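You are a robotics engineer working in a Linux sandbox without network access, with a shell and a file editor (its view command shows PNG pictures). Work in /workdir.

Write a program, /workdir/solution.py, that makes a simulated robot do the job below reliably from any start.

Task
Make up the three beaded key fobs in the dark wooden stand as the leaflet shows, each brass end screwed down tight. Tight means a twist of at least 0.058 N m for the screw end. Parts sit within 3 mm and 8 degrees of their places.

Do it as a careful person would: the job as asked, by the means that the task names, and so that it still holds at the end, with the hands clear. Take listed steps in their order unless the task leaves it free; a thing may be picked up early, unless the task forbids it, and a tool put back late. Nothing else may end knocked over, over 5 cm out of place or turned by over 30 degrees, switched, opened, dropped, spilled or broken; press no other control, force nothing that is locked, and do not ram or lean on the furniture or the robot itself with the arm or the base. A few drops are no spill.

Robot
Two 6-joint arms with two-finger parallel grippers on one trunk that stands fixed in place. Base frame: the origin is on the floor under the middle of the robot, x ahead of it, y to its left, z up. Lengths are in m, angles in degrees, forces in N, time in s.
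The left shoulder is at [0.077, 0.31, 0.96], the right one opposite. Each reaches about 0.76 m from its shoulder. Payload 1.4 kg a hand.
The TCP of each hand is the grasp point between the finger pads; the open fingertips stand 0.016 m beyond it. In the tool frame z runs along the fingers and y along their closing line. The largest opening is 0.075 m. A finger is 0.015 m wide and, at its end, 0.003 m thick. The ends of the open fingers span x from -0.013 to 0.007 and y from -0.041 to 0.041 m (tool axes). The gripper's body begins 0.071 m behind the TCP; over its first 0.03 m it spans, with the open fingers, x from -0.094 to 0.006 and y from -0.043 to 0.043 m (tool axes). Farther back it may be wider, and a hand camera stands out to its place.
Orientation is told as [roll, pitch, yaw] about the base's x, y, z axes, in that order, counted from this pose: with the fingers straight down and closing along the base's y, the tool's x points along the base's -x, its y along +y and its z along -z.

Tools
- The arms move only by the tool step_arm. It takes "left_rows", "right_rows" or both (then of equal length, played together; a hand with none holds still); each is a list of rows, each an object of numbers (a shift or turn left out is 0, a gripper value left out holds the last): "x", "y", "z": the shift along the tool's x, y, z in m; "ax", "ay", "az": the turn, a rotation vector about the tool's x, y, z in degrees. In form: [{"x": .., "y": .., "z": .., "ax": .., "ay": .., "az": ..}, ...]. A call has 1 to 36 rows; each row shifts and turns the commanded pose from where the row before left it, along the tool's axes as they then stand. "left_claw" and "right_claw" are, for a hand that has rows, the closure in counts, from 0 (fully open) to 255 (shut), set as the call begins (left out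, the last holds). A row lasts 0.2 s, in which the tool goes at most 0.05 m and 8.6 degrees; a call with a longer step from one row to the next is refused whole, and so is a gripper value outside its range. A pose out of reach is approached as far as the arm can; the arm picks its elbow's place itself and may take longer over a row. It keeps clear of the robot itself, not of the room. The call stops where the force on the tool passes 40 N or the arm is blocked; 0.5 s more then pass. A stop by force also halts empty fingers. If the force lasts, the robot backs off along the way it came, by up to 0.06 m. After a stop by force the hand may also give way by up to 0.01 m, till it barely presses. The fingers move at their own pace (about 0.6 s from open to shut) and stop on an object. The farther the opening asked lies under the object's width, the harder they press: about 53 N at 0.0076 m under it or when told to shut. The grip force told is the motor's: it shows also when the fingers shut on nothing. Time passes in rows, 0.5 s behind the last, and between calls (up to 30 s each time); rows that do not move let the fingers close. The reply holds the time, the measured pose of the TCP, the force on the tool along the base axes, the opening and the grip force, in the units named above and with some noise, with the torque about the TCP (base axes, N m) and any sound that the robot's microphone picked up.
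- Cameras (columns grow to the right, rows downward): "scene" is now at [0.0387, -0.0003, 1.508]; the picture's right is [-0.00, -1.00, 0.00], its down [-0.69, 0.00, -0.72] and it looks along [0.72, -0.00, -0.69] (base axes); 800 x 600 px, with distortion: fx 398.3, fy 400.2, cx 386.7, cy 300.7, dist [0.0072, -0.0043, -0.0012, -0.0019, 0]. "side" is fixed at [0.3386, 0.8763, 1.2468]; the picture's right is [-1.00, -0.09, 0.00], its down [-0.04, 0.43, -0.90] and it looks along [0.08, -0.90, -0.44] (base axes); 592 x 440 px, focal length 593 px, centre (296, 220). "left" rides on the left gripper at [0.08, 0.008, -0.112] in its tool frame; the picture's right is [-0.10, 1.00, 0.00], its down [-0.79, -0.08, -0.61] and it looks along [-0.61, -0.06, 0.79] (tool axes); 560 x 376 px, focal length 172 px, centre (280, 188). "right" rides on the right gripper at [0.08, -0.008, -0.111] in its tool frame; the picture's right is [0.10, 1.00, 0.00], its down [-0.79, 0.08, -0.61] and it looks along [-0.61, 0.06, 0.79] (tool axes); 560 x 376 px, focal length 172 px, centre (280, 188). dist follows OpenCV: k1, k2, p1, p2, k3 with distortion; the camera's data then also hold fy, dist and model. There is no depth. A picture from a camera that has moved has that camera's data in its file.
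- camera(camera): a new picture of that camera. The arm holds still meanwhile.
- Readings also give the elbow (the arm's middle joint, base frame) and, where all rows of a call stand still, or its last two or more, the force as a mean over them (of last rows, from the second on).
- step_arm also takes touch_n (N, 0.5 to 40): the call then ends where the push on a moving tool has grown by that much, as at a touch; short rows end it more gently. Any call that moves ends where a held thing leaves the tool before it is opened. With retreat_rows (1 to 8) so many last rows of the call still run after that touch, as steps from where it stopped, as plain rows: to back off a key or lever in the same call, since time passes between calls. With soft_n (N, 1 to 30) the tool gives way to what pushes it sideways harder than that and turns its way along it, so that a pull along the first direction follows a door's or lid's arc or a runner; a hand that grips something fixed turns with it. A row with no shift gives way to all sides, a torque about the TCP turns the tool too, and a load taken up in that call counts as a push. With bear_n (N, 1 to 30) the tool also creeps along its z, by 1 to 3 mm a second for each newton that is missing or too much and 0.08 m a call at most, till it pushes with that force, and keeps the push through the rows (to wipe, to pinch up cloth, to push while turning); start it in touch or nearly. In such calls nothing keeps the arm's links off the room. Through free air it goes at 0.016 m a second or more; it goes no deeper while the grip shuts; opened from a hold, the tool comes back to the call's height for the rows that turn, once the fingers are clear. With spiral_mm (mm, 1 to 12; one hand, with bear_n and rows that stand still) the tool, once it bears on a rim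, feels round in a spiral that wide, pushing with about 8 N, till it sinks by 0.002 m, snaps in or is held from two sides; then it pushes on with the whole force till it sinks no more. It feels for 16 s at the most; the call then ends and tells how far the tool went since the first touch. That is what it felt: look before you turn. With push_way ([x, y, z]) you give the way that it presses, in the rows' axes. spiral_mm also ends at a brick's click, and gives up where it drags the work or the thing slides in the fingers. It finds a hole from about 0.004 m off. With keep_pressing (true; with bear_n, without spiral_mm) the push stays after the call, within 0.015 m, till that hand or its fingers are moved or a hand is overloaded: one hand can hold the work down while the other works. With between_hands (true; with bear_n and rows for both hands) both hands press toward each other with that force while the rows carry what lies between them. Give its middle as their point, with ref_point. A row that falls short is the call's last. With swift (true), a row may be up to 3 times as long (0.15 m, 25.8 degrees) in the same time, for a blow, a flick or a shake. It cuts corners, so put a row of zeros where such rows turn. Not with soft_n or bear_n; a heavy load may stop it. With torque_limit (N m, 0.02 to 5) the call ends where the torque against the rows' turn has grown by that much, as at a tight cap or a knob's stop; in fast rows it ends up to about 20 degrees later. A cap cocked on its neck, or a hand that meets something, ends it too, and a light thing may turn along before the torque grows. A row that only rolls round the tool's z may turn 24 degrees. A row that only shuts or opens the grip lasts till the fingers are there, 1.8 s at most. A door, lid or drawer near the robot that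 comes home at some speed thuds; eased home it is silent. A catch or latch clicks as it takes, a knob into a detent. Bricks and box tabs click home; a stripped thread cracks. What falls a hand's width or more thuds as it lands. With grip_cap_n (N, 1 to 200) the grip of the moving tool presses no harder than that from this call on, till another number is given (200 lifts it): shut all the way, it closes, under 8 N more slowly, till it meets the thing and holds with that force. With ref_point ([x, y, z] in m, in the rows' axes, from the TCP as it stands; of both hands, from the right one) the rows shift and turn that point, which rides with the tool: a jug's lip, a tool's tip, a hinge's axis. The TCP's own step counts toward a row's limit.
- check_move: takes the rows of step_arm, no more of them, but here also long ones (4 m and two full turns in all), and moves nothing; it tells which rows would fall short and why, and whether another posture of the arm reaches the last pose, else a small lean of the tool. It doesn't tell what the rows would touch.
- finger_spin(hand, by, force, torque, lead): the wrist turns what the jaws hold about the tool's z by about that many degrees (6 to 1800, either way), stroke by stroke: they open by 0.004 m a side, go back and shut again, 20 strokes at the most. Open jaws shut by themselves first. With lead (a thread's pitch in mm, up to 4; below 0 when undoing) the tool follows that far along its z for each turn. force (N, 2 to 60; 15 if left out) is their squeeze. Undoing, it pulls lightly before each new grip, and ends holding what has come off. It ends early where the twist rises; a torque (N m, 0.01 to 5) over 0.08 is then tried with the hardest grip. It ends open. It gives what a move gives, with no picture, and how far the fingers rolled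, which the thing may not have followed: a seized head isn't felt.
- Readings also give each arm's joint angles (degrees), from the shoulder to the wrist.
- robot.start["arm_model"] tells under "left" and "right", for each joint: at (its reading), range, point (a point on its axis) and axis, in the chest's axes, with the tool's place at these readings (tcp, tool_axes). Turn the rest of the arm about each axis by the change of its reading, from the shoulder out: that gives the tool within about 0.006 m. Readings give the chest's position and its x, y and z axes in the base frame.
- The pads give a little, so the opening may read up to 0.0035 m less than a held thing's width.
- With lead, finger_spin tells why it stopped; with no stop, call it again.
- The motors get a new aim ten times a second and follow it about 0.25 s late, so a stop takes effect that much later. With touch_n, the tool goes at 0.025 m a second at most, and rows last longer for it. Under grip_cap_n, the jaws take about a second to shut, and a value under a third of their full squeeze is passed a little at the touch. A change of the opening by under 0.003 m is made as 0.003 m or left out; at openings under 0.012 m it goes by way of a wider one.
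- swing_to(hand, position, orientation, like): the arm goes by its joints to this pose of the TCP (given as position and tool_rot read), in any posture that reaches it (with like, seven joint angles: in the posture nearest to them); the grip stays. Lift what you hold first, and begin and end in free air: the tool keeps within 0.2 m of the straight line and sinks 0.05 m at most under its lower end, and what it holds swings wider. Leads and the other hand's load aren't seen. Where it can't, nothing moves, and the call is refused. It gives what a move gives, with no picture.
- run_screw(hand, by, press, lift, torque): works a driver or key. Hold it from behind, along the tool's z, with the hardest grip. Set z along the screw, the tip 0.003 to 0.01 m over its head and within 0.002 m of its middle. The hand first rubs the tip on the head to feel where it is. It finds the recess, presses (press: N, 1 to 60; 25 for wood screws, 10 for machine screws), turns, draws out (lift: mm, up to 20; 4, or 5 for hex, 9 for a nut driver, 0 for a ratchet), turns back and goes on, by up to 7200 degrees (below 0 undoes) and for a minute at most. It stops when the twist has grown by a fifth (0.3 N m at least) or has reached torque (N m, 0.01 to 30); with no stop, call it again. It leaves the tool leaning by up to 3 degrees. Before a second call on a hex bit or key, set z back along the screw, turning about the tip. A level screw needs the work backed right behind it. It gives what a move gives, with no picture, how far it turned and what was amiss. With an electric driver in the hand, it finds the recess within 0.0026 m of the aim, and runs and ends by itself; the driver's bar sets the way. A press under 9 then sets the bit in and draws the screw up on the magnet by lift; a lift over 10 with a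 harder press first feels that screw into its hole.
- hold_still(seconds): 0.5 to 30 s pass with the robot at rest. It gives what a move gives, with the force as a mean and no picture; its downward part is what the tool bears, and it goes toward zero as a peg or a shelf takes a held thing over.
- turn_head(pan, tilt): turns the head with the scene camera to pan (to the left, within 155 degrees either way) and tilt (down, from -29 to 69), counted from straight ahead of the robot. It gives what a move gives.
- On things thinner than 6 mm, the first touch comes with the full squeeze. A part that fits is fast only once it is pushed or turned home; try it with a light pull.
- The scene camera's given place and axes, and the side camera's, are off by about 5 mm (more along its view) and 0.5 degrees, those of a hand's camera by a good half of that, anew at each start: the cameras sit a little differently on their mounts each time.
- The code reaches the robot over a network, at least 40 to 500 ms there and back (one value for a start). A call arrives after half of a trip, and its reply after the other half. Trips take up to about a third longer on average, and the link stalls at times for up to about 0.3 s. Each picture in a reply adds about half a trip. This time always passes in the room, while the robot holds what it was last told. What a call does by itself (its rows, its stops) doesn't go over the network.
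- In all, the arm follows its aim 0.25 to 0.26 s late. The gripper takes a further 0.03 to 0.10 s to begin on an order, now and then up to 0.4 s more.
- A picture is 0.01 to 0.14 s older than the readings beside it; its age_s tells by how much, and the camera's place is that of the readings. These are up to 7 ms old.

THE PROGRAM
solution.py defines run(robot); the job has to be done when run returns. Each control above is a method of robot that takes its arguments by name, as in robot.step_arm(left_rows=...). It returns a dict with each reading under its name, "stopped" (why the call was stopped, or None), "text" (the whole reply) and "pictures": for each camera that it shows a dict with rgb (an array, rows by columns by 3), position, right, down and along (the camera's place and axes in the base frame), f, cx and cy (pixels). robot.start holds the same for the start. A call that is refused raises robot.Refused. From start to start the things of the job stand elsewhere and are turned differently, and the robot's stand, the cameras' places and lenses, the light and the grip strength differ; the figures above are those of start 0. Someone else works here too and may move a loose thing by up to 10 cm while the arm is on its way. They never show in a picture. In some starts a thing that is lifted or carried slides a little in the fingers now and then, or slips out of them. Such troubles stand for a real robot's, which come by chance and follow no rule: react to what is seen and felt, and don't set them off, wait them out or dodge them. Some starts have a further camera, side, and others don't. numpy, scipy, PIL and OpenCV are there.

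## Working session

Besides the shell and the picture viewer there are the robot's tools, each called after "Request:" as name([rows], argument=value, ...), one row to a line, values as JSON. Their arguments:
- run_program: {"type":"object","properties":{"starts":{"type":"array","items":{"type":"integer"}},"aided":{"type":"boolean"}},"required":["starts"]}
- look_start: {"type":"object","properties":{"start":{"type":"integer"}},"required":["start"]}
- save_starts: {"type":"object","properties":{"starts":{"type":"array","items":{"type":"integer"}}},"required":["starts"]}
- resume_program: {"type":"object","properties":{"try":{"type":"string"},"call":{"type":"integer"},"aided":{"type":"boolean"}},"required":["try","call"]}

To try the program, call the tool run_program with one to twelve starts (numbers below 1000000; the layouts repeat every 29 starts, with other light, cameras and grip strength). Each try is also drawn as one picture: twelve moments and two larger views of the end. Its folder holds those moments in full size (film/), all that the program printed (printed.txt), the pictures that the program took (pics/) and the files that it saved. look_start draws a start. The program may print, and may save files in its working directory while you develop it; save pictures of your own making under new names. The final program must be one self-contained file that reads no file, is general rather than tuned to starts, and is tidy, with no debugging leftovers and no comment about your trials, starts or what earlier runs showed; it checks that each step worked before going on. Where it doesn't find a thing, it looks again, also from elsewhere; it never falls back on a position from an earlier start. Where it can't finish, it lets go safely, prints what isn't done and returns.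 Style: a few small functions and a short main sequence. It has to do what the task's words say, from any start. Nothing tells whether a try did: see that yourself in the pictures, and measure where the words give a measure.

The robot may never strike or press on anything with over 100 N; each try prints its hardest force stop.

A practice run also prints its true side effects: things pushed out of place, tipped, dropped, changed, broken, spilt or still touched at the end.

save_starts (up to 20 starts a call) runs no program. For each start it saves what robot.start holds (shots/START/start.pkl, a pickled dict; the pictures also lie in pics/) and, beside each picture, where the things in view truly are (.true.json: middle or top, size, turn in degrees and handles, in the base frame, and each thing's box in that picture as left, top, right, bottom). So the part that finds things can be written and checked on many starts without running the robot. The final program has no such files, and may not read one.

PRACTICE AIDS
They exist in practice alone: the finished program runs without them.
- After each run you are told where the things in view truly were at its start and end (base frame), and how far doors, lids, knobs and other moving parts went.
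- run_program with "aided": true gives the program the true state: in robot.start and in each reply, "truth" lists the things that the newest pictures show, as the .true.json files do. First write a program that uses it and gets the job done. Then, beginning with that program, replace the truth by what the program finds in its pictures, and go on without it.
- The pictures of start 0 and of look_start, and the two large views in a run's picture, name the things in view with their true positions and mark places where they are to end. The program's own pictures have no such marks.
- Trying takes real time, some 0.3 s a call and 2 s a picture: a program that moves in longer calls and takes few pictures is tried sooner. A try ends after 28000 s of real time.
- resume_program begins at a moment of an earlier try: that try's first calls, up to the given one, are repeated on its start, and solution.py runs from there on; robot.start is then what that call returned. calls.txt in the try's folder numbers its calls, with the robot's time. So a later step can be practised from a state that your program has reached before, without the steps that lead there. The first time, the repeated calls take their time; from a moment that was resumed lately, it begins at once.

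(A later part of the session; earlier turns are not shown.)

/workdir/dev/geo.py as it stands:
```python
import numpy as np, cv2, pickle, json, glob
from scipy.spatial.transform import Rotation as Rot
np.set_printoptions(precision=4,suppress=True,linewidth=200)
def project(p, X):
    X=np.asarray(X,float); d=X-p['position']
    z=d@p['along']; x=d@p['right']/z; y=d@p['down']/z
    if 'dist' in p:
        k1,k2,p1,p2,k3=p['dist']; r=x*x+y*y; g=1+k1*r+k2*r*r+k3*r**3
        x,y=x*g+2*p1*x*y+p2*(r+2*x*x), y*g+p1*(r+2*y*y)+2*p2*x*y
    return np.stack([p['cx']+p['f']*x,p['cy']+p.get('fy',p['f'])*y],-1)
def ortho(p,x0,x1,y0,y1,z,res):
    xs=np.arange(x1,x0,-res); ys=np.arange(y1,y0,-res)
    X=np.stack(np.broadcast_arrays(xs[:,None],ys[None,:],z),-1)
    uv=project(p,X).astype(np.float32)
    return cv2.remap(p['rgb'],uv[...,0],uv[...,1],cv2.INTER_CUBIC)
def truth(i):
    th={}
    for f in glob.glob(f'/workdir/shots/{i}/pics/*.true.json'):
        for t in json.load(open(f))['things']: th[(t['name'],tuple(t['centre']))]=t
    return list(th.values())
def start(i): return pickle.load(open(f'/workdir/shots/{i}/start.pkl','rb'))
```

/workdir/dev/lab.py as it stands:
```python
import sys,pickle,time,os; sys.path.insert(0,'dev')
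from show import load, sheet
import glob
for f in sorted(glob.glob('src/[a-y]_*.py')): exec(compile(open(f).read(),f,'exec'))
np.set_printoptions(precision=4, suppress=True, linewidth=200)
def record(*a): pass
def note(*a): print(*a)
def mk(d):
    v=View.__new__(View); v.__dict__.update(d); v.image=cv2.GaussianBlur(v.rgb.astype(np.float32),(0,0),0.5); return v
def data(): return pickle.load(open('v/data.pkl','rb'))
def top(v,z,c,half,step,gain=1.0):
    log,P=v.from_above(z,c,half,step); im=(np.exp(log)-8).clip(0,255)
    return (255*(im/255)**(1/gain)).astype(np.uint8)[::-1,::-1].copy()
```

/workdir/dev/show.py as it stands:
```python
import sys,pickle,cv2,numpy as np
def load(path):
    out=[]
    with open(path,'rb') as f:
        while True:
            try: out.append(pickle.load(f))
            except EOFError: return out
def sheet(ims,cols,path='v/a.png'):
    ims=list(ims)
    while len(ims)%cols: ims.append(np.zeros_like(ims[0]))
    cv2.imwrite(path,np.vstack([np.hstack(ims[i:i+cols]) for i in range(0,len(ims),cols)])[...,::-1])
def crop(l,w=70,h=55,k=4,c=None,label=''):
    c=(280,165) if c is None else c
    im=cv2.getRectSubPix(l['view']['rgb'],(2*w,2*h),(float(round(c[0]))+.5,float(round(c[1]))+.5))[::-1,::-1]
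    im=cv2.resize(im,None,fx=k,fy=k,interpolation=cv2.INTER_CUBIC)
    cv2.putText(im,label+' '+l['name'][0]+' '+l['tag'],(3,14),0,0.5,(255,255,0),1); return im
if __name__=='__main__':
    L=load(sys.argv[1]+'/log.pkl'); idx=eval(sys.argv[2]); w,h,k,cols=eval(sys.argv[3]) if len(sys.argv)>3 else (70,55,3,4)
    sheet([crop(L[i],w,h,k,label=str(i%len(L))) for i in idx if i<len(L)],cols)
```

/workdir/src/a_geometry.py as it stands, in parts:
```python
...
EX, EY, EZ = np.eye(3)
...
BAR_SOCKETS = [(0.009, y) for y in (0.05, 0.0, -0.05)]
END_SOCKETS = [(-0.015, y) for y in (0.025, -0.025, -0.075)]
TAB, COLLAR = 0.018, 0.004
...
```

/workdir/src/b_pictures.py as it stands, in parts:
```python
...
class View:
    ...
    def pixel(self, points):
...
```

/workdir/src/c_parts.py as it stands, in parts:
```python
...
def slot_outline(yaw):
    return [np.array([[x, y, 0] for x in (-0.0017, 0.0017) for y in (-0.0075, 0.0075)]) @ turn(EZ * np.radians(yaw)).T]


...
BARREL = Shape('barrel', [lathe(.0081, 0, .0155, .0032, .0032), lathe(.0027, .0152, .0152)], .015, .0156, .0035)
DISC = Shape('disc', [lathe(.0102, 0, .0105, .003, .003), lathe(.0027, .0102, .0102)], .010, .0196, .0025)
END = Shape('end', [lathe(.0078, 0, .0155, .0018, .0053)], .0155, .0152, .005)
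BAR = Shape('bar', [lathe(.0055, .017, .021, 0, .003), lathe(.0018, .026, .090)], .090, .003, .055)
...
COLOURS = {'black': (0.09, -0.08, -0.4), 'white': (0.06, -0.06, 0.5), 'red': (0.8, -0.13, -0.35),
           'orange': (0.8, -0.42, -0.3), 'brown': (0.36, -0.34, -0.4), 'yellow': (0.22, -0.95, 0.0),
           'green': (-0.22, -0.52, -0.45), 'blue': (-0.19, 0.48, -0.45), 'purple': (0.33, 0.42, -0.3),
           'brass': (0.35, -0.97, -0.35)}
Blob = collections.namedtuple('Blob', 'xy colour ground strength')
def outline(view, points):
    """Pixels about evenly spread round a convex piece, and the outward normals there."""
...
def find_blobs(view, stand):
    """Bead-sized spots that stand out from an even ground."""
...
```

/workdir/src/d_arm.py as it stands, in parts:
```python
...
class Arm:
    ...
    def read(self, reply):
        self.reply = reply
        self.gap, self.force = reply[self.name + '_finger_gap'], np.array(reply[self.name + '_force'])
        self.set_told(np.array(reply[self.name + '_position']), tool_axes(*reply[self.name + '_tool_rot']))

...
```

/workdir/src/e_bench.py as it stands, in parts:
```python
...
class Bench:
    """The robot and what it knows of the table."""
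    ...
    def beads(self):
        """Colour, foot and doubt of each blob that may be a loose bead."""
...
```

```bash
        s = 'truth %s %s tilt %s' % (t['name'].split()[0], ((foot - np.r_[t['centre'][:2], t['foot_top_z'][0]]) * 1000).round(1), t['tilt'])
    dump(dict(kind='report', what=what, shape=shape.name, foot=foot, score=score, extra=extra, call=view.call))
    note(' ', what, '#%d' % view.call, shape.name, 'score %.2f' % score, (extra * 1000).round(1), s)
def show(plan, spot=None):
    note('plan', plan.arm.name, 'cost %.1f' % plan.cost, plan.source * 1000, 'headings %.0f %.0f tilt %.0f' % (heading_of(plan.first), heading_of(plan.second), tilt_of(plan.first)), 'hold', plan.hold, '' if spot is None else ('via', spot * 1000))
def store(bench, what):
    keep = lambda o, drop: {k: v for k, v in o.__dict__.items() if k not in drop}
    dump(dict(kind='store', what=what, call=CALLS[0], bench=keep(bench, ('robot', 'arms', 'scene')), arms=[keep(a, ('robot', 'bench', 'reply')) for a in bench.arms]))
    note('call', CALLS[0])
LAST = [None]
class Counted:
    def __init__(self, robot): self._robot = robot; self.start = robot.start; self.Refused = robot.Refused
    def __getattr__(self, name):
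        def call(**k):
            CALLS[0] += 1; LAST[0] = getattr(self._robot, name)(**k); return LAST[0]
        return call
_run = run
def run(robot): _run(Counted(robot))
E
cat > dev/build.py <<'E'
import sys,glob,re
src=''.join(open(f).read().rstrip('\n')+'\n\n\n' for f in sorted(glob.glob('/workdir/src/*.py'))).rstrip('\n')+'\n'
if 'final' in sys.argv: src=''.join(l for l in src.splitlines(True) if '# DEBUG' not in l)
else: src+=open('/workdir/dev/debug.py').read()+''.join(open(f).read() for f in sys.argv[1:])
open('/workdir/solution.py','w').write(src); compile(src,'solution.py','exec'); print(len(src.splitlines()),'lines')
E
python3 dev/build.py
cat > v/a.py <<'E'
exec(open('dev/lab.py').read())
from geo import start
def show(plan, spot=None):
    return '%s%.0f(%.0f,%.0f,t%.0f)%s'%(plan.arm.name[0],plan.cost,heading_of(plan.first),heading_of(plan.second),tilt_of(plan.first),'' if spot is None else '*')
exec(open('src/z_main.py').read())
D=data()
class R: pass
for s in D:
    r=R(); r.start=start(s); b=Bench(r); b.stand=D[s]['stand']; b.scene=mk(D[s]['scene']); b.slots=[np.r_[b.stand+(0,y),STAND_TOP] for y in SLOT_Y]
    b.holder=find_holder(b.scene,b.stand); b.blobs=find_blobs(b.scene,b.stand); out=[]; t0=time.time()
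    Z=turn(EZ*np.radians(b.holder[1]))[:2,:2]
    if s<5: print('ends',[((x.xy-b.holder[0])@Z*1000).round() for x in b.blobs if colour_name(x.colour)[0]=='brass' and x.strength>2.5],' '.join(n for n,_,_ in b.beads()))
    for fob in range(3):
        feet=[b.on_holder(k,HOLDER_TOP-TAB) for k in b.sockets['bar']]
        plan=cheapest(p._replace(cost=p.cost+60*p.hold) for p in [plan_carry(b,arm,f,b.slots[fob]-TAB*EZ,h,b.holder[1]) for arm in b.arms for f in feet for h in (0.05,0.072)])
        out.append(show(plan)+'h%d'%(plan.hold*1000) if plan else 'NONE'); del b.sockets['bar'][[f is plan.source for f in feet].index(True) if plan else 0]; b.stacks[fob]=[BAR]
    for fob,beads in enumerate(FOBS):
        for c,sh in dict(beads).items():
            try: out.append(c[:3]+':'+show(*plan_bead(b,c,sh,b.seat(fob,1)+0.004*EZ,[])))
            except Trouble as t: out.append(str(t))
    for fob in range(3):
        feet=[b.on_holder(k,HOLDER_TOP) for k in b.sockets['end']]
        plan=cheapest(plan_carry(b,arm,f,b.tip(fob),END.hold) for arm in b.arms for f in feet); out.append(show(plan) if plan else 'NONE'); del b.sockets['end'][[f is plan.source for f in feet].index(True) if plan else 0]
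        out.append(str(max((plan_strokes(b,a,b.tip(fob)+0.003*EZ) for a in b.arms),key=lambda x:x[0])[1]).replace('np.int64',''))
    print(s,b.stand.round(2),'%.0fs'%(time.time()-t0),*out)
E
export OMP_NUM_THREADS=1; time python3 v/a.py
```

```text
1161 lines
ends [array([ -3., -71.]), array([ -2., -23.]), array([-1., 28.])] orange green orange yellow white blue red black white green black yellow purple blue brown
2 [ 0.6  -0.09] 8s r4(37,36,t43)h50 r3(31,30,t37)h50 r4(25,24,t34)h50 bla:l1(-12,-30,t43) ora:r0(-0,30,t40) whi:r1(12,30,t40) blu:r0(-0,24,t34) whi:l0(-12,-24,t31)* red:r5(42,24,t46) gre:r0(-0,12,t31) yel:r0(-6,12,t31) bro:l0(-12,-24,t31)* l1(-48,-30,t43) (54, (66), (-30)) r1(36,24,t34) (54, (66), (-45)) r1(42,12,t31) (46, (66), (-57))
ends [array([ -3., -70.]), array([ -2., -21.]), array([-2., 30.]), array([  96., -363.])] orange orange green yellow white blue red black green white black brass blue purple brown
3 [0.61 0.01] 6s l3(-27,-24,t40)h50 l4(-33,-30,t46)h50 r4(27,30,t40)h50 bla:l0(-0,-24,t37) ora:l5(-54,-24,t46) whi:r1(12,30,t34)* blu:r1(-6,30,t43) whi:l1(-6,-30,t43) red:l1(-0,-30,t43) gre:r0(6,24,t37) yel:l4(-6,-30,t46) bro:l5(24,-30,t46) l1(-36,-24,t37) (54, (42), (-66)) l2(-30,-30,t43) (58, (27), (-66)) r1(36,24,t37) (58, (66), (-39))
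ends [array([ -3., -22.]), array([-1., 30.]), array([ -2., -72.])] orange green yellow blue white red green black white blue black yellow purple brown brown
4 [ 0.6  -0.04] 6s l4(-23,-24,t40)h50 r4(31,30,t40)h50 r3(31,30,t37)h50 bla:l0(-6,-24,t37) ora:r1(-6,30,t43) whi:r3(-30,30,t43) blu:r0(6,24,t37) whi:l1(-12,-30,t46) red:l2(-0,-30,t46) gre:r0(-0,18,t34) yel:r0(-0,18,t34) bro:l0(-6,-42,t31)* l1(-36,-24,t37) (54, (33), (-66)) r1(36,24,t37) (58, (66), (-36)) r1(42,18,t34) (50, (66), (-48))
5 [0.55 0.01] 5s l3(-36,-30,t31)h50 l3(-42,-36,t37)h50 r3(24,30,t31)h50 bla:l0(-0,-24,t31) ora:r1(6,30,t43) whi:r4(-30,30,t43) blu:r0(6,30,t34) whi:l0(-0,-30,t34) red:l0(-12,-30,t34) gre:r0(6,24,t31) yel:r0(-0,24,t31) bro:l1(6,-30,t40) l1(-54,-24,t31) (46, (51), (-66)) l1(-42,-30,t34) (54, (36), (-66)) r1(36,24,t31) (54, (66), (-48))
6 [ 0.6  -0.04] 6s l4(-32,-36,t43)h50 r4(22,18,t43)h50 r3(22,18,t37)h50 bla:l0(-6,-24,t40) ora:r1(-6,30,t46) whi:r2(-6,30,t46) blu:r0(-6,24,t40) whi:l2(-6,-30,t46) red:l3(12,-30,t46) gre:r0(-6,18,t34) yel:r0(-12,18,t34) bro:l0(-0,-36,t31)* l2(-42,-24,t40) (58, (33), (-66)) r1(12,24,t40) (54, (66), (-33)) r1(18,18,t34) (54, (66), (-48))
7 [ 0.56 -0.14] 4s r3(23,24,t34)h50 r3(23,24,t31)h50 r4(23,24,t31)h50 bla:r0(48,24,t31) no orange barrel bead is to be seen whi:r0(42,24,t31) blu:r0(-6,18,t31) whi:r0(42,18,t31) red:r0(42,18,t31) gre:r0(48,12,t31) yel:r0(-18,12,t31) bro:r2(42,12,t46) r1(12,24,t34) (50, (66), (-45)) r1(24,18,t31) (34, (66), (-60)) r1(30,12,t31) (34, (66), (-66))
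8 [ 0.51 -0.04] 4s r3(34,36,t34)h50 l3(-44,-42,t34)h50 r3(28,30,t31)h50 bla:l0(-12,-30,t31) ora:r0(-6,36,t31) whi:r2(-24,36,t31) blu:r0(6,30,t34) whi:l0(-18,-36,t31) red:l0(-18,-36,t31) gre:r0(54,24,t31) yel:r0(-0,24,t34) bro:l1(-6,-30,t40) l1(-60,-30,t31) (34, (48), (-66)) l1(-54,-36,t31) (34, (66), (-48)) r1(42,24,t31) (34, (66), (-66))
9 [ 0.54 -0.09] 6s r3(33,30,t34)h50 r3(27,24,t31)h50 r3(15,12,t31)h50 bla:l0(-12,-36,t34) ora:r0(-0,30,t31) whi:l0(-18,-36,t34) blu:r0(-6,24,t31) whi:l1(-18,-30,t43) red:r0(48,24,t37) gre:r0(54,18,t31) yel:r0(-12,18,t31) bro:l0(-12,-48,t31)* r1(6,30,t31) (54, (66), (-39)) r1(18,24,t31) (38, (66), (-54)) r1(30,18,t31) (34, (66), (-66))
10 [ 0.5  -0.08] 5s l3(-51,-36,t31)h50 l4(-57,-42,t37)h50 r4(21,36,t31)h50 bla:l0(-18,-36,t31) ora:r0(-6,36,t31) whi:r2(-24,36,t25) blu:r0(-0,24,t31) whi:r0(42,24,t34) red:r0(54,24,t31) gre:r0(60,18,t31) yel:r0(-6,18,t31) bro:l2(-18,-36,t46) l1(-54,-36,t31) (38, (66), (-42)) r1(42,24,t34) (34, (66), (-63)) r1(42,18,t31) (34, (66), (-66))
12 [ 0.5  -0.09] 4s r3(10,36,t31)h50 r4(10,36,t31)h50 r4(10,36,t31)h50 bla:l0(-12,-36,t31) ora:r0(-6,30,t31) whi:l0(-18,-36,t31) blu:r0(-6,24,t31) whi:l7(-24,-30,t46) red:r0(54,24,t34) gre:r0(60,18,t31) yel:r0(60,18,t31) bro:l2(-6,-36,t46) l1(-60,-36,t37) (34, (66), (-45)) r1(30,24,t34) (34, (66), (-66)) r1(30,18,t31) (34, (66), (-66))
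real	0m56.483s
user	0m55.594s
sys	0m0.597s
```

```bash
cd /workdir; python3 - <<'E'
p='src/a_geometry.py'; s=open(p).read()
s=s.replace("END_SOCKETS = [(-0.015, y) for y in (0.025, -0.025, -0.075)]","END_SOCKETS = [(-0.014, y) for y in (0.028, -0.022, -0.072)]")
open(p,'w').write(s)
p='src/c_parts.py'; s=open(p).read()
s=s.replace("""(0.33, 0.42, -0.3),
           'brass': (0.35, -0.97, -0.35)}""","(0.33, 0.42, -0.3)}").replace("'yellow': (0.22, -0.95, 0.0)","'yellow': (0.22, -0.92, 0.0)")
open(p,'w').write(s)
E
wc -l src/*; python3 dev/build.py
cat > v/a.py <<'E'
exec(open('dev/lab.py').read())
from geo import start
np.set_printoptions(precision=2)
D=data()
class R: pass
for s in D:
    r=R(); r.start=start(s); b=Bench(r); b.stand=D[s]['stand']; b.scene=mk(D[s]['scene']); b.blobs=find_blobs(b.scene,b.stand)
    T=np.array([t['centre'][:2] for t in D[s]['truth'] if t['name']!='bead bar'])
    print(s,len(list(b.beads())),[(n,(f[:2]-b.stand),x.colour,x.ground,round(float(x.strength),1)) for n,f,x in b.beads() if (np.linalg.norm(T-f[:2],axis=1).min()>0.02 and n not in('yellow','purple')) or f[2]<0.744])
E
export OMP_NUM_THREADS=1; python3 v/a.py
```

```text
  103 src/a_geometry.py
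  145 src/b_pictures.py
  120 src/c_parts.py
  238 src/d_arm.py
  168 src/e_bench.py
  295 src/f_steps.py
   41 src/z_main.py
 1110 total
1160 lines
2 15 []
3 15 []
4 15 [('brown', array([0.18, 0.23]), array([ 0.43, -0.14, -0.35], dtype=float32), array([ 0.08, -0.07,  0.45], dtype=float32), 4.0)]
5 15 []
6 16 [('green', array([-0.17,  0.29]), array([ 0.04, -0.56,  0.27], dtype=float32), array([ 0.07, -0.15,  0.45], dtype=float32), 4.6), ('brown', array([0.18, 0.19]), array([ 0.5 ,  0.  , -0.37], dtype=float32), array([ 0.09, -0.09,  0.42], dtype=float32), 4.7)]
7 10 []
8 15 [('blue', array([ 0.12, -0.22]), array([-0.17,  0.46, -0.26], dtype=float32), array([ 0.08, -0.08,  0.37], dtype=float32), 7.0)]
9 13 []
10 15 [('brown', array([0.16, 0.23]), array([ 0.4 , -0.33, -0.67], dtype=float32), array([ 0.11, -0.1 ,  0.43], dtype=float32), 3.3)]
12 12 [('brown', array([0.15, 0.16]), array([ 0.38, -0.23, -0.6 ], dtype=float32), array([ 0.09, -0.06,  0.6 ], dtype=float32), 4.1), ('white', array([0.18, 0.19]), array([ 0.06, -0.04,  0.53], dtype=float32), array([ 0.05, -0.02,  0.7 ], dtype=float32), 2.7)]
```

Request:
run_program(starts=[0,2,3,13], aided=true)

```text
start 0: the program ran to its end; ended at 305 s after 244 calls; force stops 0; side effects: fob bar is still touched; picture: runs/018_start0/film.png
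truly, at the start (base frame, m): bead bar middle [0.472, 0.06, 0.789], turned -85.0 degrees; bead bar middle [0.476, 0.01, 0.789], turned -85.0 degrees; bead bar middle [0.481, -0.04, 0.789], turned -85.0 degrees; black disc bead middle [0.558, 0.319, 0.749], turned 65.0 degrees; orange barrel bead middle [0.449, -0.261, 0.751], turned 111.0 degrees; white disc bead middle [0.514, -0.285, 0.749], turned 111.0 degrees; orange barrel bead middle [0.469, -0.307, 0.751], turned 111.0 degrees; black disc bead middle [0.513, 0.336, 0.749], turned 65.0 degrees; blue barrel bead middle [0.494, -0.246, 0.751], turned 111.0 degrees; white barrel bead middle [0.536, 0.272, 0.751], turned 65.0 degrees; red barrel bead middle [0.494, 0.294, 0.751], turned 65.0 degrees; blue barrel bead middle [0.586, -0.204, 0.751], turned 111.0 degrees; green barrel bead middle [0.445, 0.312, 0.751], turned 65.0 degrees; yellow barrel bead middle [0.601, -0.254, 0.751], turned 111.0 degrees; brown barrel bead middle [0.605, 0.299, 0.751], turned 65.0 degrees; green barrel bead middle [0.537, -0.225, 0.751], turned 111.0 degrees
truly, at the end (base frame, m): bead bar middle [0.21, 0.41, 0.939], turned -65.0 degrees; bead bar middle [0.475, 0.011, 0.789], turned -84.0 degrees; bead bar middle [0.48, -0.039, 0.789], turned -84.0 degrees; black disc bead middle [0.558, 0.319, 0.749], turned 65.0 degrees; orange barrel bead middle [0.449, -0.261, 0.751], turned 111.0 degrees; white disc bead middle [0.514, -0.285, 0.749], turned 111.0 degrees; orange barrel bead middle [0.469, -0.307, 0.751], turned 111.0 degrees; black disc bead middle [0.513, 0.336, 0.749], turned 65.0 degrees; blue barrel bead middle [0.494, -0.246, 0.751], turned 111.0 degrees; white barrel bead middle [0.536, 0.272, 0.751],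 turned 65.0 degrees; red barrel bead middle [0.494, 0.294, 0.751], turned 65.0 degrees; blue barrel bead middle [0.586, -0.204, 0.751], turned 111.0 degrees; green barrel bead middle [0.445, 0.312, 0.751], turned 65.0 degrees; yellow barrel bead middle [0.601, -0.254, 0.751], turned 111.0 degrees; brown barrel bead middle [0.605, 0.299, 0.751], turned 65.0 degrees; green barrel bead middle [0.537, -0.225, 0.751], turned 111.0 degrees
bar 1: the bar does not go into its slot
The fobs are not finished: the bar does not go into its slot

start 2: the program ran to its end; ended at 308 s after 245 calls; force stops 0; side effects: fob bar is still touched; picture: runs/018_start2/film.png
truly, at the start (base frame, m): bead bar middle [0.455, 0.033, 0.789], turned -89.0 degrees; bead bar middle [0.456, -0.017, 0.789], turned -89.0 degrees; bead bar middle [0.458, -0.067, 0.789], turned -89.0 degrees; black disc bead middle [0.568, 0.224, 0.749], turned 77.0 degrees; orange barrel bead middle [0.465, -0.265, 0.751], turned 77.0 degrees; white disc bead middle [0.505, -0.322, 0.749], turned 77.0 degrees; orange barrel bead middle [0.455, -0.314, 0.751], turned 77.0 degrees; black disc bead middle [0.521, 0.231, 0.749], turned 77.0 degrees; blue barrel bead middle [0.51, -0.278, 0.751], turned 77.0 degrees; white barrel bead middle [0.556, 0.174, 0.751], turned 77.0 degrees; red barrel bead middle [0.511, 0.186, 0.751], turned 77.0 degrees; blue barrel bead middle [0.61, -0.296, 0.751], turned 77.0 degrees; green barrel bead middle [0.459, 0.194, 0.751], turned 77.0 degrees; yellow barrel bead middle [0.594, -0.345, 0.751], turned 77.0 degrees; brown barrel bead middle [0.618, 0.215, 0.751], turned 77.0 degrees; green barrel bead middle [0.558, -0.285, 0.751], turned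 77.0 degrees
truly, at the end (base frame, m): bead bar middle [0.455, 0.032, 0.789], turned -89.0 degrees; bead bar middle [0.455, -0.018, 0.789], turned -89.0 degrees; bead bar middle [0.215, -0.419, 0.936], turned -122.0 degrees; black disc bead middle [0.568, 0.224, 0.749], turned 77.0 degrees; orange barrel bead middle [0.465, -0.265, 0.751], turned 77.0 degrees; white disc bead middle [0.505, -0.322, 0.749], turned 77.0 degrees; orange barrel bead middle [0.455, -0.314, 0.751], turned 77.0 degrees; black disc bead middle [0.521, 0.231, 0.749], turned 77.0 degrees; blue barrel bead middle [0.51, -0.278, 0.751], turned 77.0 degrees; white barrel bead middle [0.556, 0.174, 0.751], turned 77.0 degrees; red barrel bead middle [0.511, 0.186, 0.751], turned 77.0 degrees; blue barrel bead middle [0.61, -0.296, 0.751], turned 77.0 degrees; green barrel bead middle [0.459, 0.194, 0.751], turned 77.0 degrees; yellow barrel bead middle [0.594, -0.345, 0.751], turned 77.0 degrees; brown barrel bead middle [0.618, 0.215, 0.751], turned 77.0 degrees; green barrel bead middle [0.558, -0.285, 0.751], turned 77.0 degrees
bar 1: the bar does not go into its slot
The fobs are not finished: the bar does not go into its slot

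start 3: the program ran to its end; ended at 307 s after 245 calls; force stops 0; side effects: fob bar is still touched; picture: runs/018_start3/film.png
truly, at the start (base frame, m): bead bar middle [0.502, 0.095, 0.789], turned -93.0 degrees; bead bar middle [0.5, 0.045, 0.789], turned -93.0 degrees; bead bar middle [0.498, -0.005, 0.789], turned -93.0 degrees; black disc bead middle [0.552, 0.315, 0.749], turned 78.0 degrees; orange barrel bead middle [0.442, -0.23, 0.751], turned 73.0 degrees; white disc bead middle [0.478, -0.288, 0.749], turned 73.0 degrees; orange barrel bead middle [0.429, -0.278, 0.751], turned 73.0 degrees; black disc bead middle [0.505, 0.322, 0.749], turned 78.0 degrees; blue barrel bead middle [0.486, -0.246, 0.751], turned 73.0 degrees; white barrel bead middle [0.541, 0.265, 0.751], turned 78.0 degrees; red barrel bead middle [0.496, 0.276, 0.751], turned 78.0 degrees; blue barrel bead middle [0.585, -0.269, 0.751], turned 73.0 degrees; green barrel bead middle [0.444, 0.283, 0.751], turned 78.0 degrees; yellow barrel bead middle [0.566, -0.317, 0.751], turned 73.0 degrees; brown barrel bead middle [0.603, 0.307, 0.751], turned 78.0 degrees; green barrel bead middle [0.533, -0.255, 0.751], turned 73.0 degrees
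truly, at the end (base frame, m): bead bar middle [0.21, 0.41, 0.932], turned -76.0 degrees; bead bar middle [0.499, 0.045, 0.789], turned -92.0 degrees; bead bar middle [0.497, -0.005, 0.789], turned -92.0 degrees; black disc bead middle [0.552, 0.315, 0.749], turned 78.0 degrees; orange barrel bead middle [0.442, -0.23, 0.751], turned 73.0 degrees; white disc bead middle [0.478, -0.288, 0.749], turned 73.0 degrees; orange barrel bead middle [0.429, -0.278, 0.751], turned 73.0 degrees; black disc bead middle [0.505, 0.322, 0.749], turned 78.0 degrees; blue barrel bead middle [0.486, -0.246, 0.751], turned 73.0 degrees; white barrel bead middle [0.541, 0.265, 0.751], turned 78.0 degrees; red barrel bead middle [0.496, 0.276, 0.751], turned 78.0 degrees; blue barrel bead middle [0.585, -0.269, 0.751], turned 73.0 degrees; green barrel bead middle [0.444, 0.283, 0.751], turned 78.0 degrees; yellow barrel bead middle [0.566, -0.317, 0.751], turned 73.0 degrees; brown barrel bead middle [0.603, 0.307, 0.751], turned 78.0 degrees; green barrel bead middle [0.533, -0.255, 0.751], turned 73.0 degrees
bar 1: the bar does not go into its slot
The fobs are not finished: the bar does not go into its slot

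start 13: the program ran to its end; ended at 317 s after 249 calls; force stops 0; side effects: fob bar is still touched; picture: runs/018_start13/film.png
truly, at the start (base frame, m): bead bar middle [0.451, 0.128, 0.789], turned -61.0 degrees; bead bar middle [0.475, 0.085, 0.789], turned -61.0 degrees; bead bar middle [0.499, 0.041, 0.789], turned -61.0 degrees; black disc bead middle [0.535, 0.3, 0.749], turned 90.0 degrees; orange barrel bead middle [0.556, -0.249, 0.751], turned 82.0 degrees; white disc bead middle [0.601, -0.301, 0.749], turned 82.0 degrees; orange barrel bead middle [0.551, -0.299, 0.751], turned 82.0 degrees; black disc bead middle [0.488, 0.297, 0.749], turned 90.0 degrees; blue barrel bead middle [0.603, -0.258, 0.751], turned 82.0 degrees; white barrel bead middle [0.535, 0.249, 0.751], turned 90.0 degrees; red barrel bead middle [0.488, 0.25, 0.751], turned 90.0 degrees; blue barrel bead middle [0.703, -0.266, 0.751], turned 82.0 degrees; green barrel bead middle [0.436, 0.247, 0.751], turned 90.0 degrees; yellow barrel bead middle [0.692, -0.317, 0.751], turned 82.0 degrees; brown barrel bead middle [0.586, 0.302, 0.751], turned 90.0 degrees; green barrel bead middle [0.65, -0.26, 0.751], turned 82.0 degrees
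truly, at the end (base frame, m): bead bar middle [0.213, 0.411, 0.933], turned -57.0 degrees; bead bar middle [0.475, 0.085, 0.789], turned -61.0 degrees; bead bar middle [0.499, 0.041, 0.789], turned -61.0 degrees; black disc bead middle [0.535, 0.3, 0.749], turned 90.0 degrees; orange barrel bead middle [0.556, -0.249, 0.751], turned 82.0 degrees; white disc bead middle [0.601, -0.301, 0.749], turned 82.0 degrees; orange barrel bead middle [0.551, -0.299, 0.751], turned 82.0 degrees; black disc bead middle [0.488, 0.297, 0.749], turned 90.0 degrees; blue barrel bead middle [0.603, -0.258, 0.751], turned 82.0 degrees; white barrel bead middle [0.535, 0.249, 0.751], turned 90.0 degrees; red barrel bead middle [0.488, 0.25, 0.751], turned 90.0 degrees; blue barrel bead middle [0.703, -0.266, 0.751], turned 82.0 degrees; green barrel bead middle [0.436, 0.247, 0.751], turned 90.0 degrees; yellow barrel bead middle [0.692, -0.317, 0.751], turned 82.0 degrees; brown barrel bead middle [0.586, 0.302, 0.751], turned 90.0 degrees; green barrel bead middle [0.65, -0.26, 0.751], turned 82.0 degrees
bar 1: the bar does not go into its slot
The fobs are not finished: the bar does not go into its slot
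```

```bash
cd /workdir; cut -c1-420 runs/018_start0/notes.txt | head -36; grep -h -A1 -E "depth|socket|slot" runs/018_start2/notes.txt | cut -c1-300 | head -12
```

```text
===== finding the stand t 0.0 0.0
call 0
  NOFIT #6 right share 0.00 odds 0 0
fingers right [ 0.2  -0.75  1.17]
fingers left [-0.79 -0.72  0.25]
===== bar 1 t 29.3 53.2
call 38
survey #40 holder (array([469.1,  12.1]), 6.1) green orange yellow orange red blue black white white green black purple blue yellow brown
plan left cost 3.5 [472.76  62.77 744.8 ] headings -24 -30 tilt 37 hold 0.05 
  sight #43 bar score 0.68 [ 4.  -1.2  0. ] truth bead [4.8 1.6 0.8] tilt 0
  sight #45 bar score 0.67 [ 4.3 -1.2  0. ] truth bead [5.1 1.6 0.8] tilt 0
   trace (-1.7 1.1 8.0|1) (0.6 0.9 7.3|0) (0.8 -0.5 5.0|1) (0.6 -1.7 5.0|-0) (-0.2 -1.3 3.6|-1) (-0.1 -1.1 2.3|-1) (0.2 0.2 0.9|-1) (-0.2 0.4 -0.8|-1)
held [35.26 -0.   53.26] aside -0.2286 gap 0.0025
  socket #58 bar score 0.89 [-6.6  2.3 18. ] truth bead [ 1.5  2.9 -9.2] tilt 1
  in hand #62 bar score 0.68 [0.  0.5 6.6] truth bead [-1.5  5.6  0.4] tilt 0
  in hand #64 bar score 0.67 [ 0.   0.5 -0.7] truth bead [-2.3  5.   0.6] tilt 0
  slot #64 bar score 0.89 [1.  0.2 0. ] truth bead [ -1.    6.2 -11.6] tilt 0
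   trace (-0.8 -0.2 19.9|-1) (-0.8 -0.3 19.2|-2) (-0.1 -0.6 18.3|-2) (-0.1 -0.8 18.2|-4) (2.1 -1.2 16.2|-3) (1.3 -0.7 16.1|-4) (1.5 -0.7 16.4|-6) (0.8 -0.8 15.6|-6) (1.1 -0.9 16.2|-8) (1.0 -0.8 15.8|-9) (1.1 -1.0 16.1|-11) (1.0 -1.0 15.7|-12)
depth 0.2529 False
   trace (0.9 -1.0 15.8|-12) (0.8 -0.9 16.0|-12) (0.8 -0.3 15.5|-11) (1.1 -0.4 15.7|-12) (0.8 -0.4 15.9|-12) (1.0 -0.3 15.8|-12) (3.3 -0.9 15.5|-11) (2.7 -1.6 16.0|-12) (0.4 -0.0 15.6|-11)
  in hand #90 bar score 0.68 [0.  0.3 6.4] truth bead [-2.   4.9  1. ] tilt 0
  in hand #92 bar score 0.66 [0.  0.  2.3] truth bead [-1.2  5.8  0.5] tilt 0
  slot #92 bar score 0.89 [0. 0. 0.] truth bead [ -1.    6.2 -10.6] tilt 0
   trace (-0.5 0.4 20.4|-1) (-0.1 0.2 18.9|-0) (0.5 -0.5 16.4|1) (0.6 -0.6 16.5|-1) (1.0 0.0 16.1|-2) (1.4 -0.3 16.2|-3) (1.6 -0.6 16.2|-4) (1.5 -0.6 15.7|-5) (1.3 -1.0 15.5|-6) (1.4 -1.2 16.0|-8) (1.2 -1.4 15.8|-9) (1.2 -0.3 16.3|-11)
depth -0.3445 False
   trace (1.1 -0.1 15.6|-10) (1.2 -0.2 16.1|-11) (1.0 -0.3 15.6|-10) (0.9 -0.0 15.9|-11) (1.5 0.1 16.3|-11) (0.5 0.6 15.7|-10) (2.5 0.2 15.6|-10) (0.5 0.8 16.3|-11) (-0.8 1.3 15.7|-10)
  in hand #118 bar score 0.69 [ 0.   0.2 -6.3] truth bead [-1.   4.8  1. ] tilt 1
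  in hand #120 bar score 0.66 [ 0.   0.3 -0.3] truth bead [-1.9  5.2  1. ] tilt 0
  slot #120 bar score 0.89 [0. 0. 0.] truth bead [  0.    6.2 -13.6] tilt 0
   trace (-0.3 1.6 20.4|3) (0.4 1.3 20.0|2) (0.7 -0.4 20.4|0) (-0.7 -0.4 18.4|1) (1.2 -1.1 17.5|0) (0.1 -0.5 16.4|0) (0.5 -0.7 16.5|-1) (0.7 -0.6 16.5|-2) (0.7 -0.5 16.4|-4) (1.2 0.4 16.4|-5) (1.1 -0.2 16.1|-6) (0.8 -1.2 16.1|-7) (0.5 -0.9 15.7|-8) (0.6 -0.9 16.0|-10) (0.8 -0.3 15.6|-11) (1.1 -0.4 15.6|-12)
depth 0.4381 False
   trace (1.3 -0.5 15.6|-12) (1.5 -0.7 16.0|-12) (1.7 -0.8 15.5|-12) (3.8 -1.1 15.4|-12) (4.0 -1.4 15.8|-12) (4.0 -1.5 15.8|-12) (4.7 -1.0 15.5|-12) (4.7 -1.4 15.9|-12) (4.5 -1.3 15.4|-12)
  in hand #150 bar score 0.70 [ 0.  -0.  -6.3] truth bead [-0.7  5.5  1. ] tilt 1
  in hand #152 bar score 0.66 [ 0.   0.4 -0.7] truth bead [-1.8  5.1  0.6] tilt 0
  slot #152 bar score 0.89 [-0.1  0.   0. ] truth bead [-2.1  5.2 -9.6] tilt 0
   trace (-0.4 0.5 24.3|0) (-1.2 0.4 22.4|1) (0.2 -0.1 20.0|2) (-0.4 -1.2 20.1|0) (1.7 0.3 20.3|-1) (0.2 -0.0 17.2|1) (-1.0 -0.1 17.4|-1) (0.9 -1.0 17.5|-2) (0.6 -0.4 17.1|-3) (0.7 -0.5 16.8|-4) (0.4 -0.4 16.4|-5) (0.8 -0.8 16.3|-6) (1.1 -0.9 16.1|-7) (1.2 -0.7 16.4|-9) (1.4 -0.8 16.5|-10) (1.1 -0.9 15.9|-11)
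  socket #57 bar score 0.89 [-5.2 -3.4 18. ] truth bead [ -2.4  -2.3 -11.2] tilt 1
  in hand #61 bar score 0.64 [ 0.   0.7 -3. ] truth bead [-5.7 -4.5  1. ] tilt 0
--
  slot #63 bar score 0.89 [1.2 0.  0. ] truth bead [ -4.8  -6.  -10.6] tilt 1
   trace (0.3 -0.6 19.4|1) (0.0 -0.5 18.8|1) (0.0 1.3 18.7|-1) (-0.0 1.7 15.9|1) (0.3 1.4 15.8|-0) (0.5 1.3 15.9|-2) (1.4 1.7 15.9|-3) (-0.5 0.6 16.0|-4) (-0.4 0.6 16.0|-6) (-0.1 0.7 16.1|-7) (2.9 0.4 15.8|-8) (2.1 1.4 15.3|-9) (2.5 0.9 15.4|-10) (1.6 0.3 15.3|-11)
depth 0.7321 False
   trace (1.7 0.4 15.6|-12) (1.6 0.6 15.8|-12) (1.2 0.3 15.7|-12) (1.8 -0.1 15.5|-12) (1.5 0.4 15.8|-12) (0.9 0.0 15.5|-12) (1.7 -0.3 15.2|-11) (0.5 -0.0 15.7|-12) (-0.5 -0.8 15.3|-11)
--
  slot #93 bar score 0.89 [-0.4  0.   0. ] truth bead [ -5.2  -5.  -10.6] tilt 1
   trace (-0.3 0.8 21.1|-2) (0.6 -0.3 20.7|-3) (0.4 0.2 19.1|-3) (0.2 0.2 18.0|-3) (0.0 0.0 17.1|-3) (1.7 0.8 16.2|-4) (1.5 1.0 15.8|-5) (0.6 1.1 15.5|-6) (0.8 0.8 15.2|-7) (0.7 0.9 16.0|-9) (0.6 0.8 15.4|-9) (0.7 0.7 15.6|-11) (1.4 -0.0 16.0|-13)
depth 0.0363 False
   trace (1.5 -0.1 15.5|-12) (1.7 0.6 15.4|-12) (1.4 0.4 15.4|-12) (2.1 0.9 15.0|-12) (1.5 1.0 15.4|-12) (1.0 0.4 15.4|-12) (3.3 0.8 15.1|-12) (1.8 0.9 15.5|-12) (0.1 -0.3 15.3|-12)
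```

```bash
cd /workdir; cat >> dev/lab.py <<'E'
def runlog(run): return load(f'runs/{run}/log.pkl')
def view_of(run,call,L=None):
    l=[l for l in (L or runlog(run)) if l['kind'] in('look','scene') and l['call']==call][0]
    f=glob.glob(f'runs/{run}/pics/{call:03d}_*.png')[0]; return mk(dict(l['view'],rgb=cv2.imread(f)[...,::-1].copy()))
def crop(v,point,w=40,h=40,k=4,marks=(),label=''):
    c=np.round(v.pixel(point))+.5; im=cv2.resize(cv2.getRectSubPix(v.rgb,(2*w,2*h),tuple(c.tolist())),None,fx=k,fy=k,interpolation=cv2.INTER_CUBIC)
    for (pieces,foot),col in zip(marks,((255,0,0),(0,255,0),(0,255,255))):
        for p in pieces:
            for e in outline(v,foot+p)[0][::2]: cv2.circle(im,tuple(np.round((e-c+[w,h])*k-.5).astype(int).tolist()),1,col,-1)
    im=im[::-1,::-1].copy() if not v.lens.any() else im
    cv2.putText(im,str(label),(3,14),0,0.45,(255,255,0),1); return im
SH={s.name:s for s in (BAR,BARREL,DISC,END)}
def rep_crop(run,r,L,**k):
    v=view_of(run,r['call'],L); sh=SH[r['shape']]; pieces=slot_outline(0) if r['what'] in('socket','slot') else sh.pieces
    foot=r['foot']-(BAR.height*EZ if r['what']=='rod' else 0)
    return crop(v,foot+(0.03 if sh is BAR and r['what']!='rod' else 0.075 if sh is BAR else 0.007)*EZ,marks=[(pieces,foot)],label='%s %d %s'%(run.split('t')[-1],r['call'],r['what']),**k)
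E
cat > v/a.py <<'E'
exec(open('dev/lab.py').read())
ims=[]
for run in ('018_start0','018_start2'):
    L=runlog(run)
    for r in [l for l in L if l['kind']=='report'][1:5]: ims.append(rep_crop(run,r,L,w=40,h=55))
sheet(ims,4)
E
export OMP_NUM_THREADS=1; python3 v/a.py
```

```text
Traceback (most recent call last):
  File "/workdir/v/a.py", line 5, in <module>
    for r in [l for l in L if l['kind']=='report'][1:5]: ims.append(rep_crop(run,r,L,w=40,h=55))
                                                                    ~~~~~~~~^^^^^^^^^^^^^^^^^^^
  File "<string>", line 27, in rep_crop
  File "<string>", line 17, in view_of
IndexError: list index out of range
```

View /workdir/v/a.png

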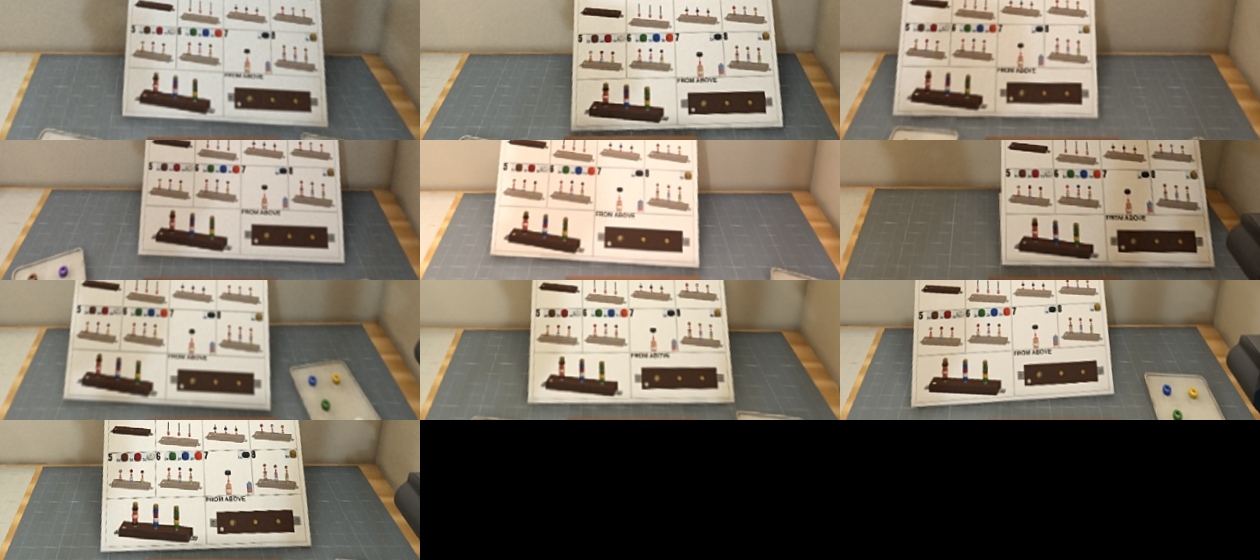

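```bash
cd /workdir; ls runs/018_start0/pics | grep png | sed -n '5,8p;22,30p' | tr '\n' ' '; grep camera runs/018_start0/calls.txt | cut -d' ' -f1 | sed -n '1,4p;18,26p' | tr '\n' ' '
```

```text
004_scene.png 006_right.png 008_right.png 011_right.png 048_scene.png 052_left.png 054_left.png 067_left.png 069_left.png 074_left.png 077_left.png 108_left.png 110_left.png 4 6 8 10 40 43 45 56 58 62 64 90 92 
```

```bash
cd /workdir; python3 - <<'E'
p='dev/lab.py'; s=open(p).read()
s=s.replace("""    f=glob.glob(f'runs/{run}/pics/{call:03d}_*.png')[0]; return""","""    cams=[int(x.split()[0]) for x in open(f'runs/{run}/calls.txt') if x.split()[-1]=='camera']; fs=sorted((f for f in glob.glob(f'runs/{run}/pics/*.png') if '/000_' not in f),key=lambda f:int(os.path.basename(f).split('_')[0]))
    f=fs[cams.index(call)-len(cams)]; return""")
open(p,'w').write(s)
E
export OMP_NUM_THREADS=1; python3 v/a.py
```

```text
(no output)
```

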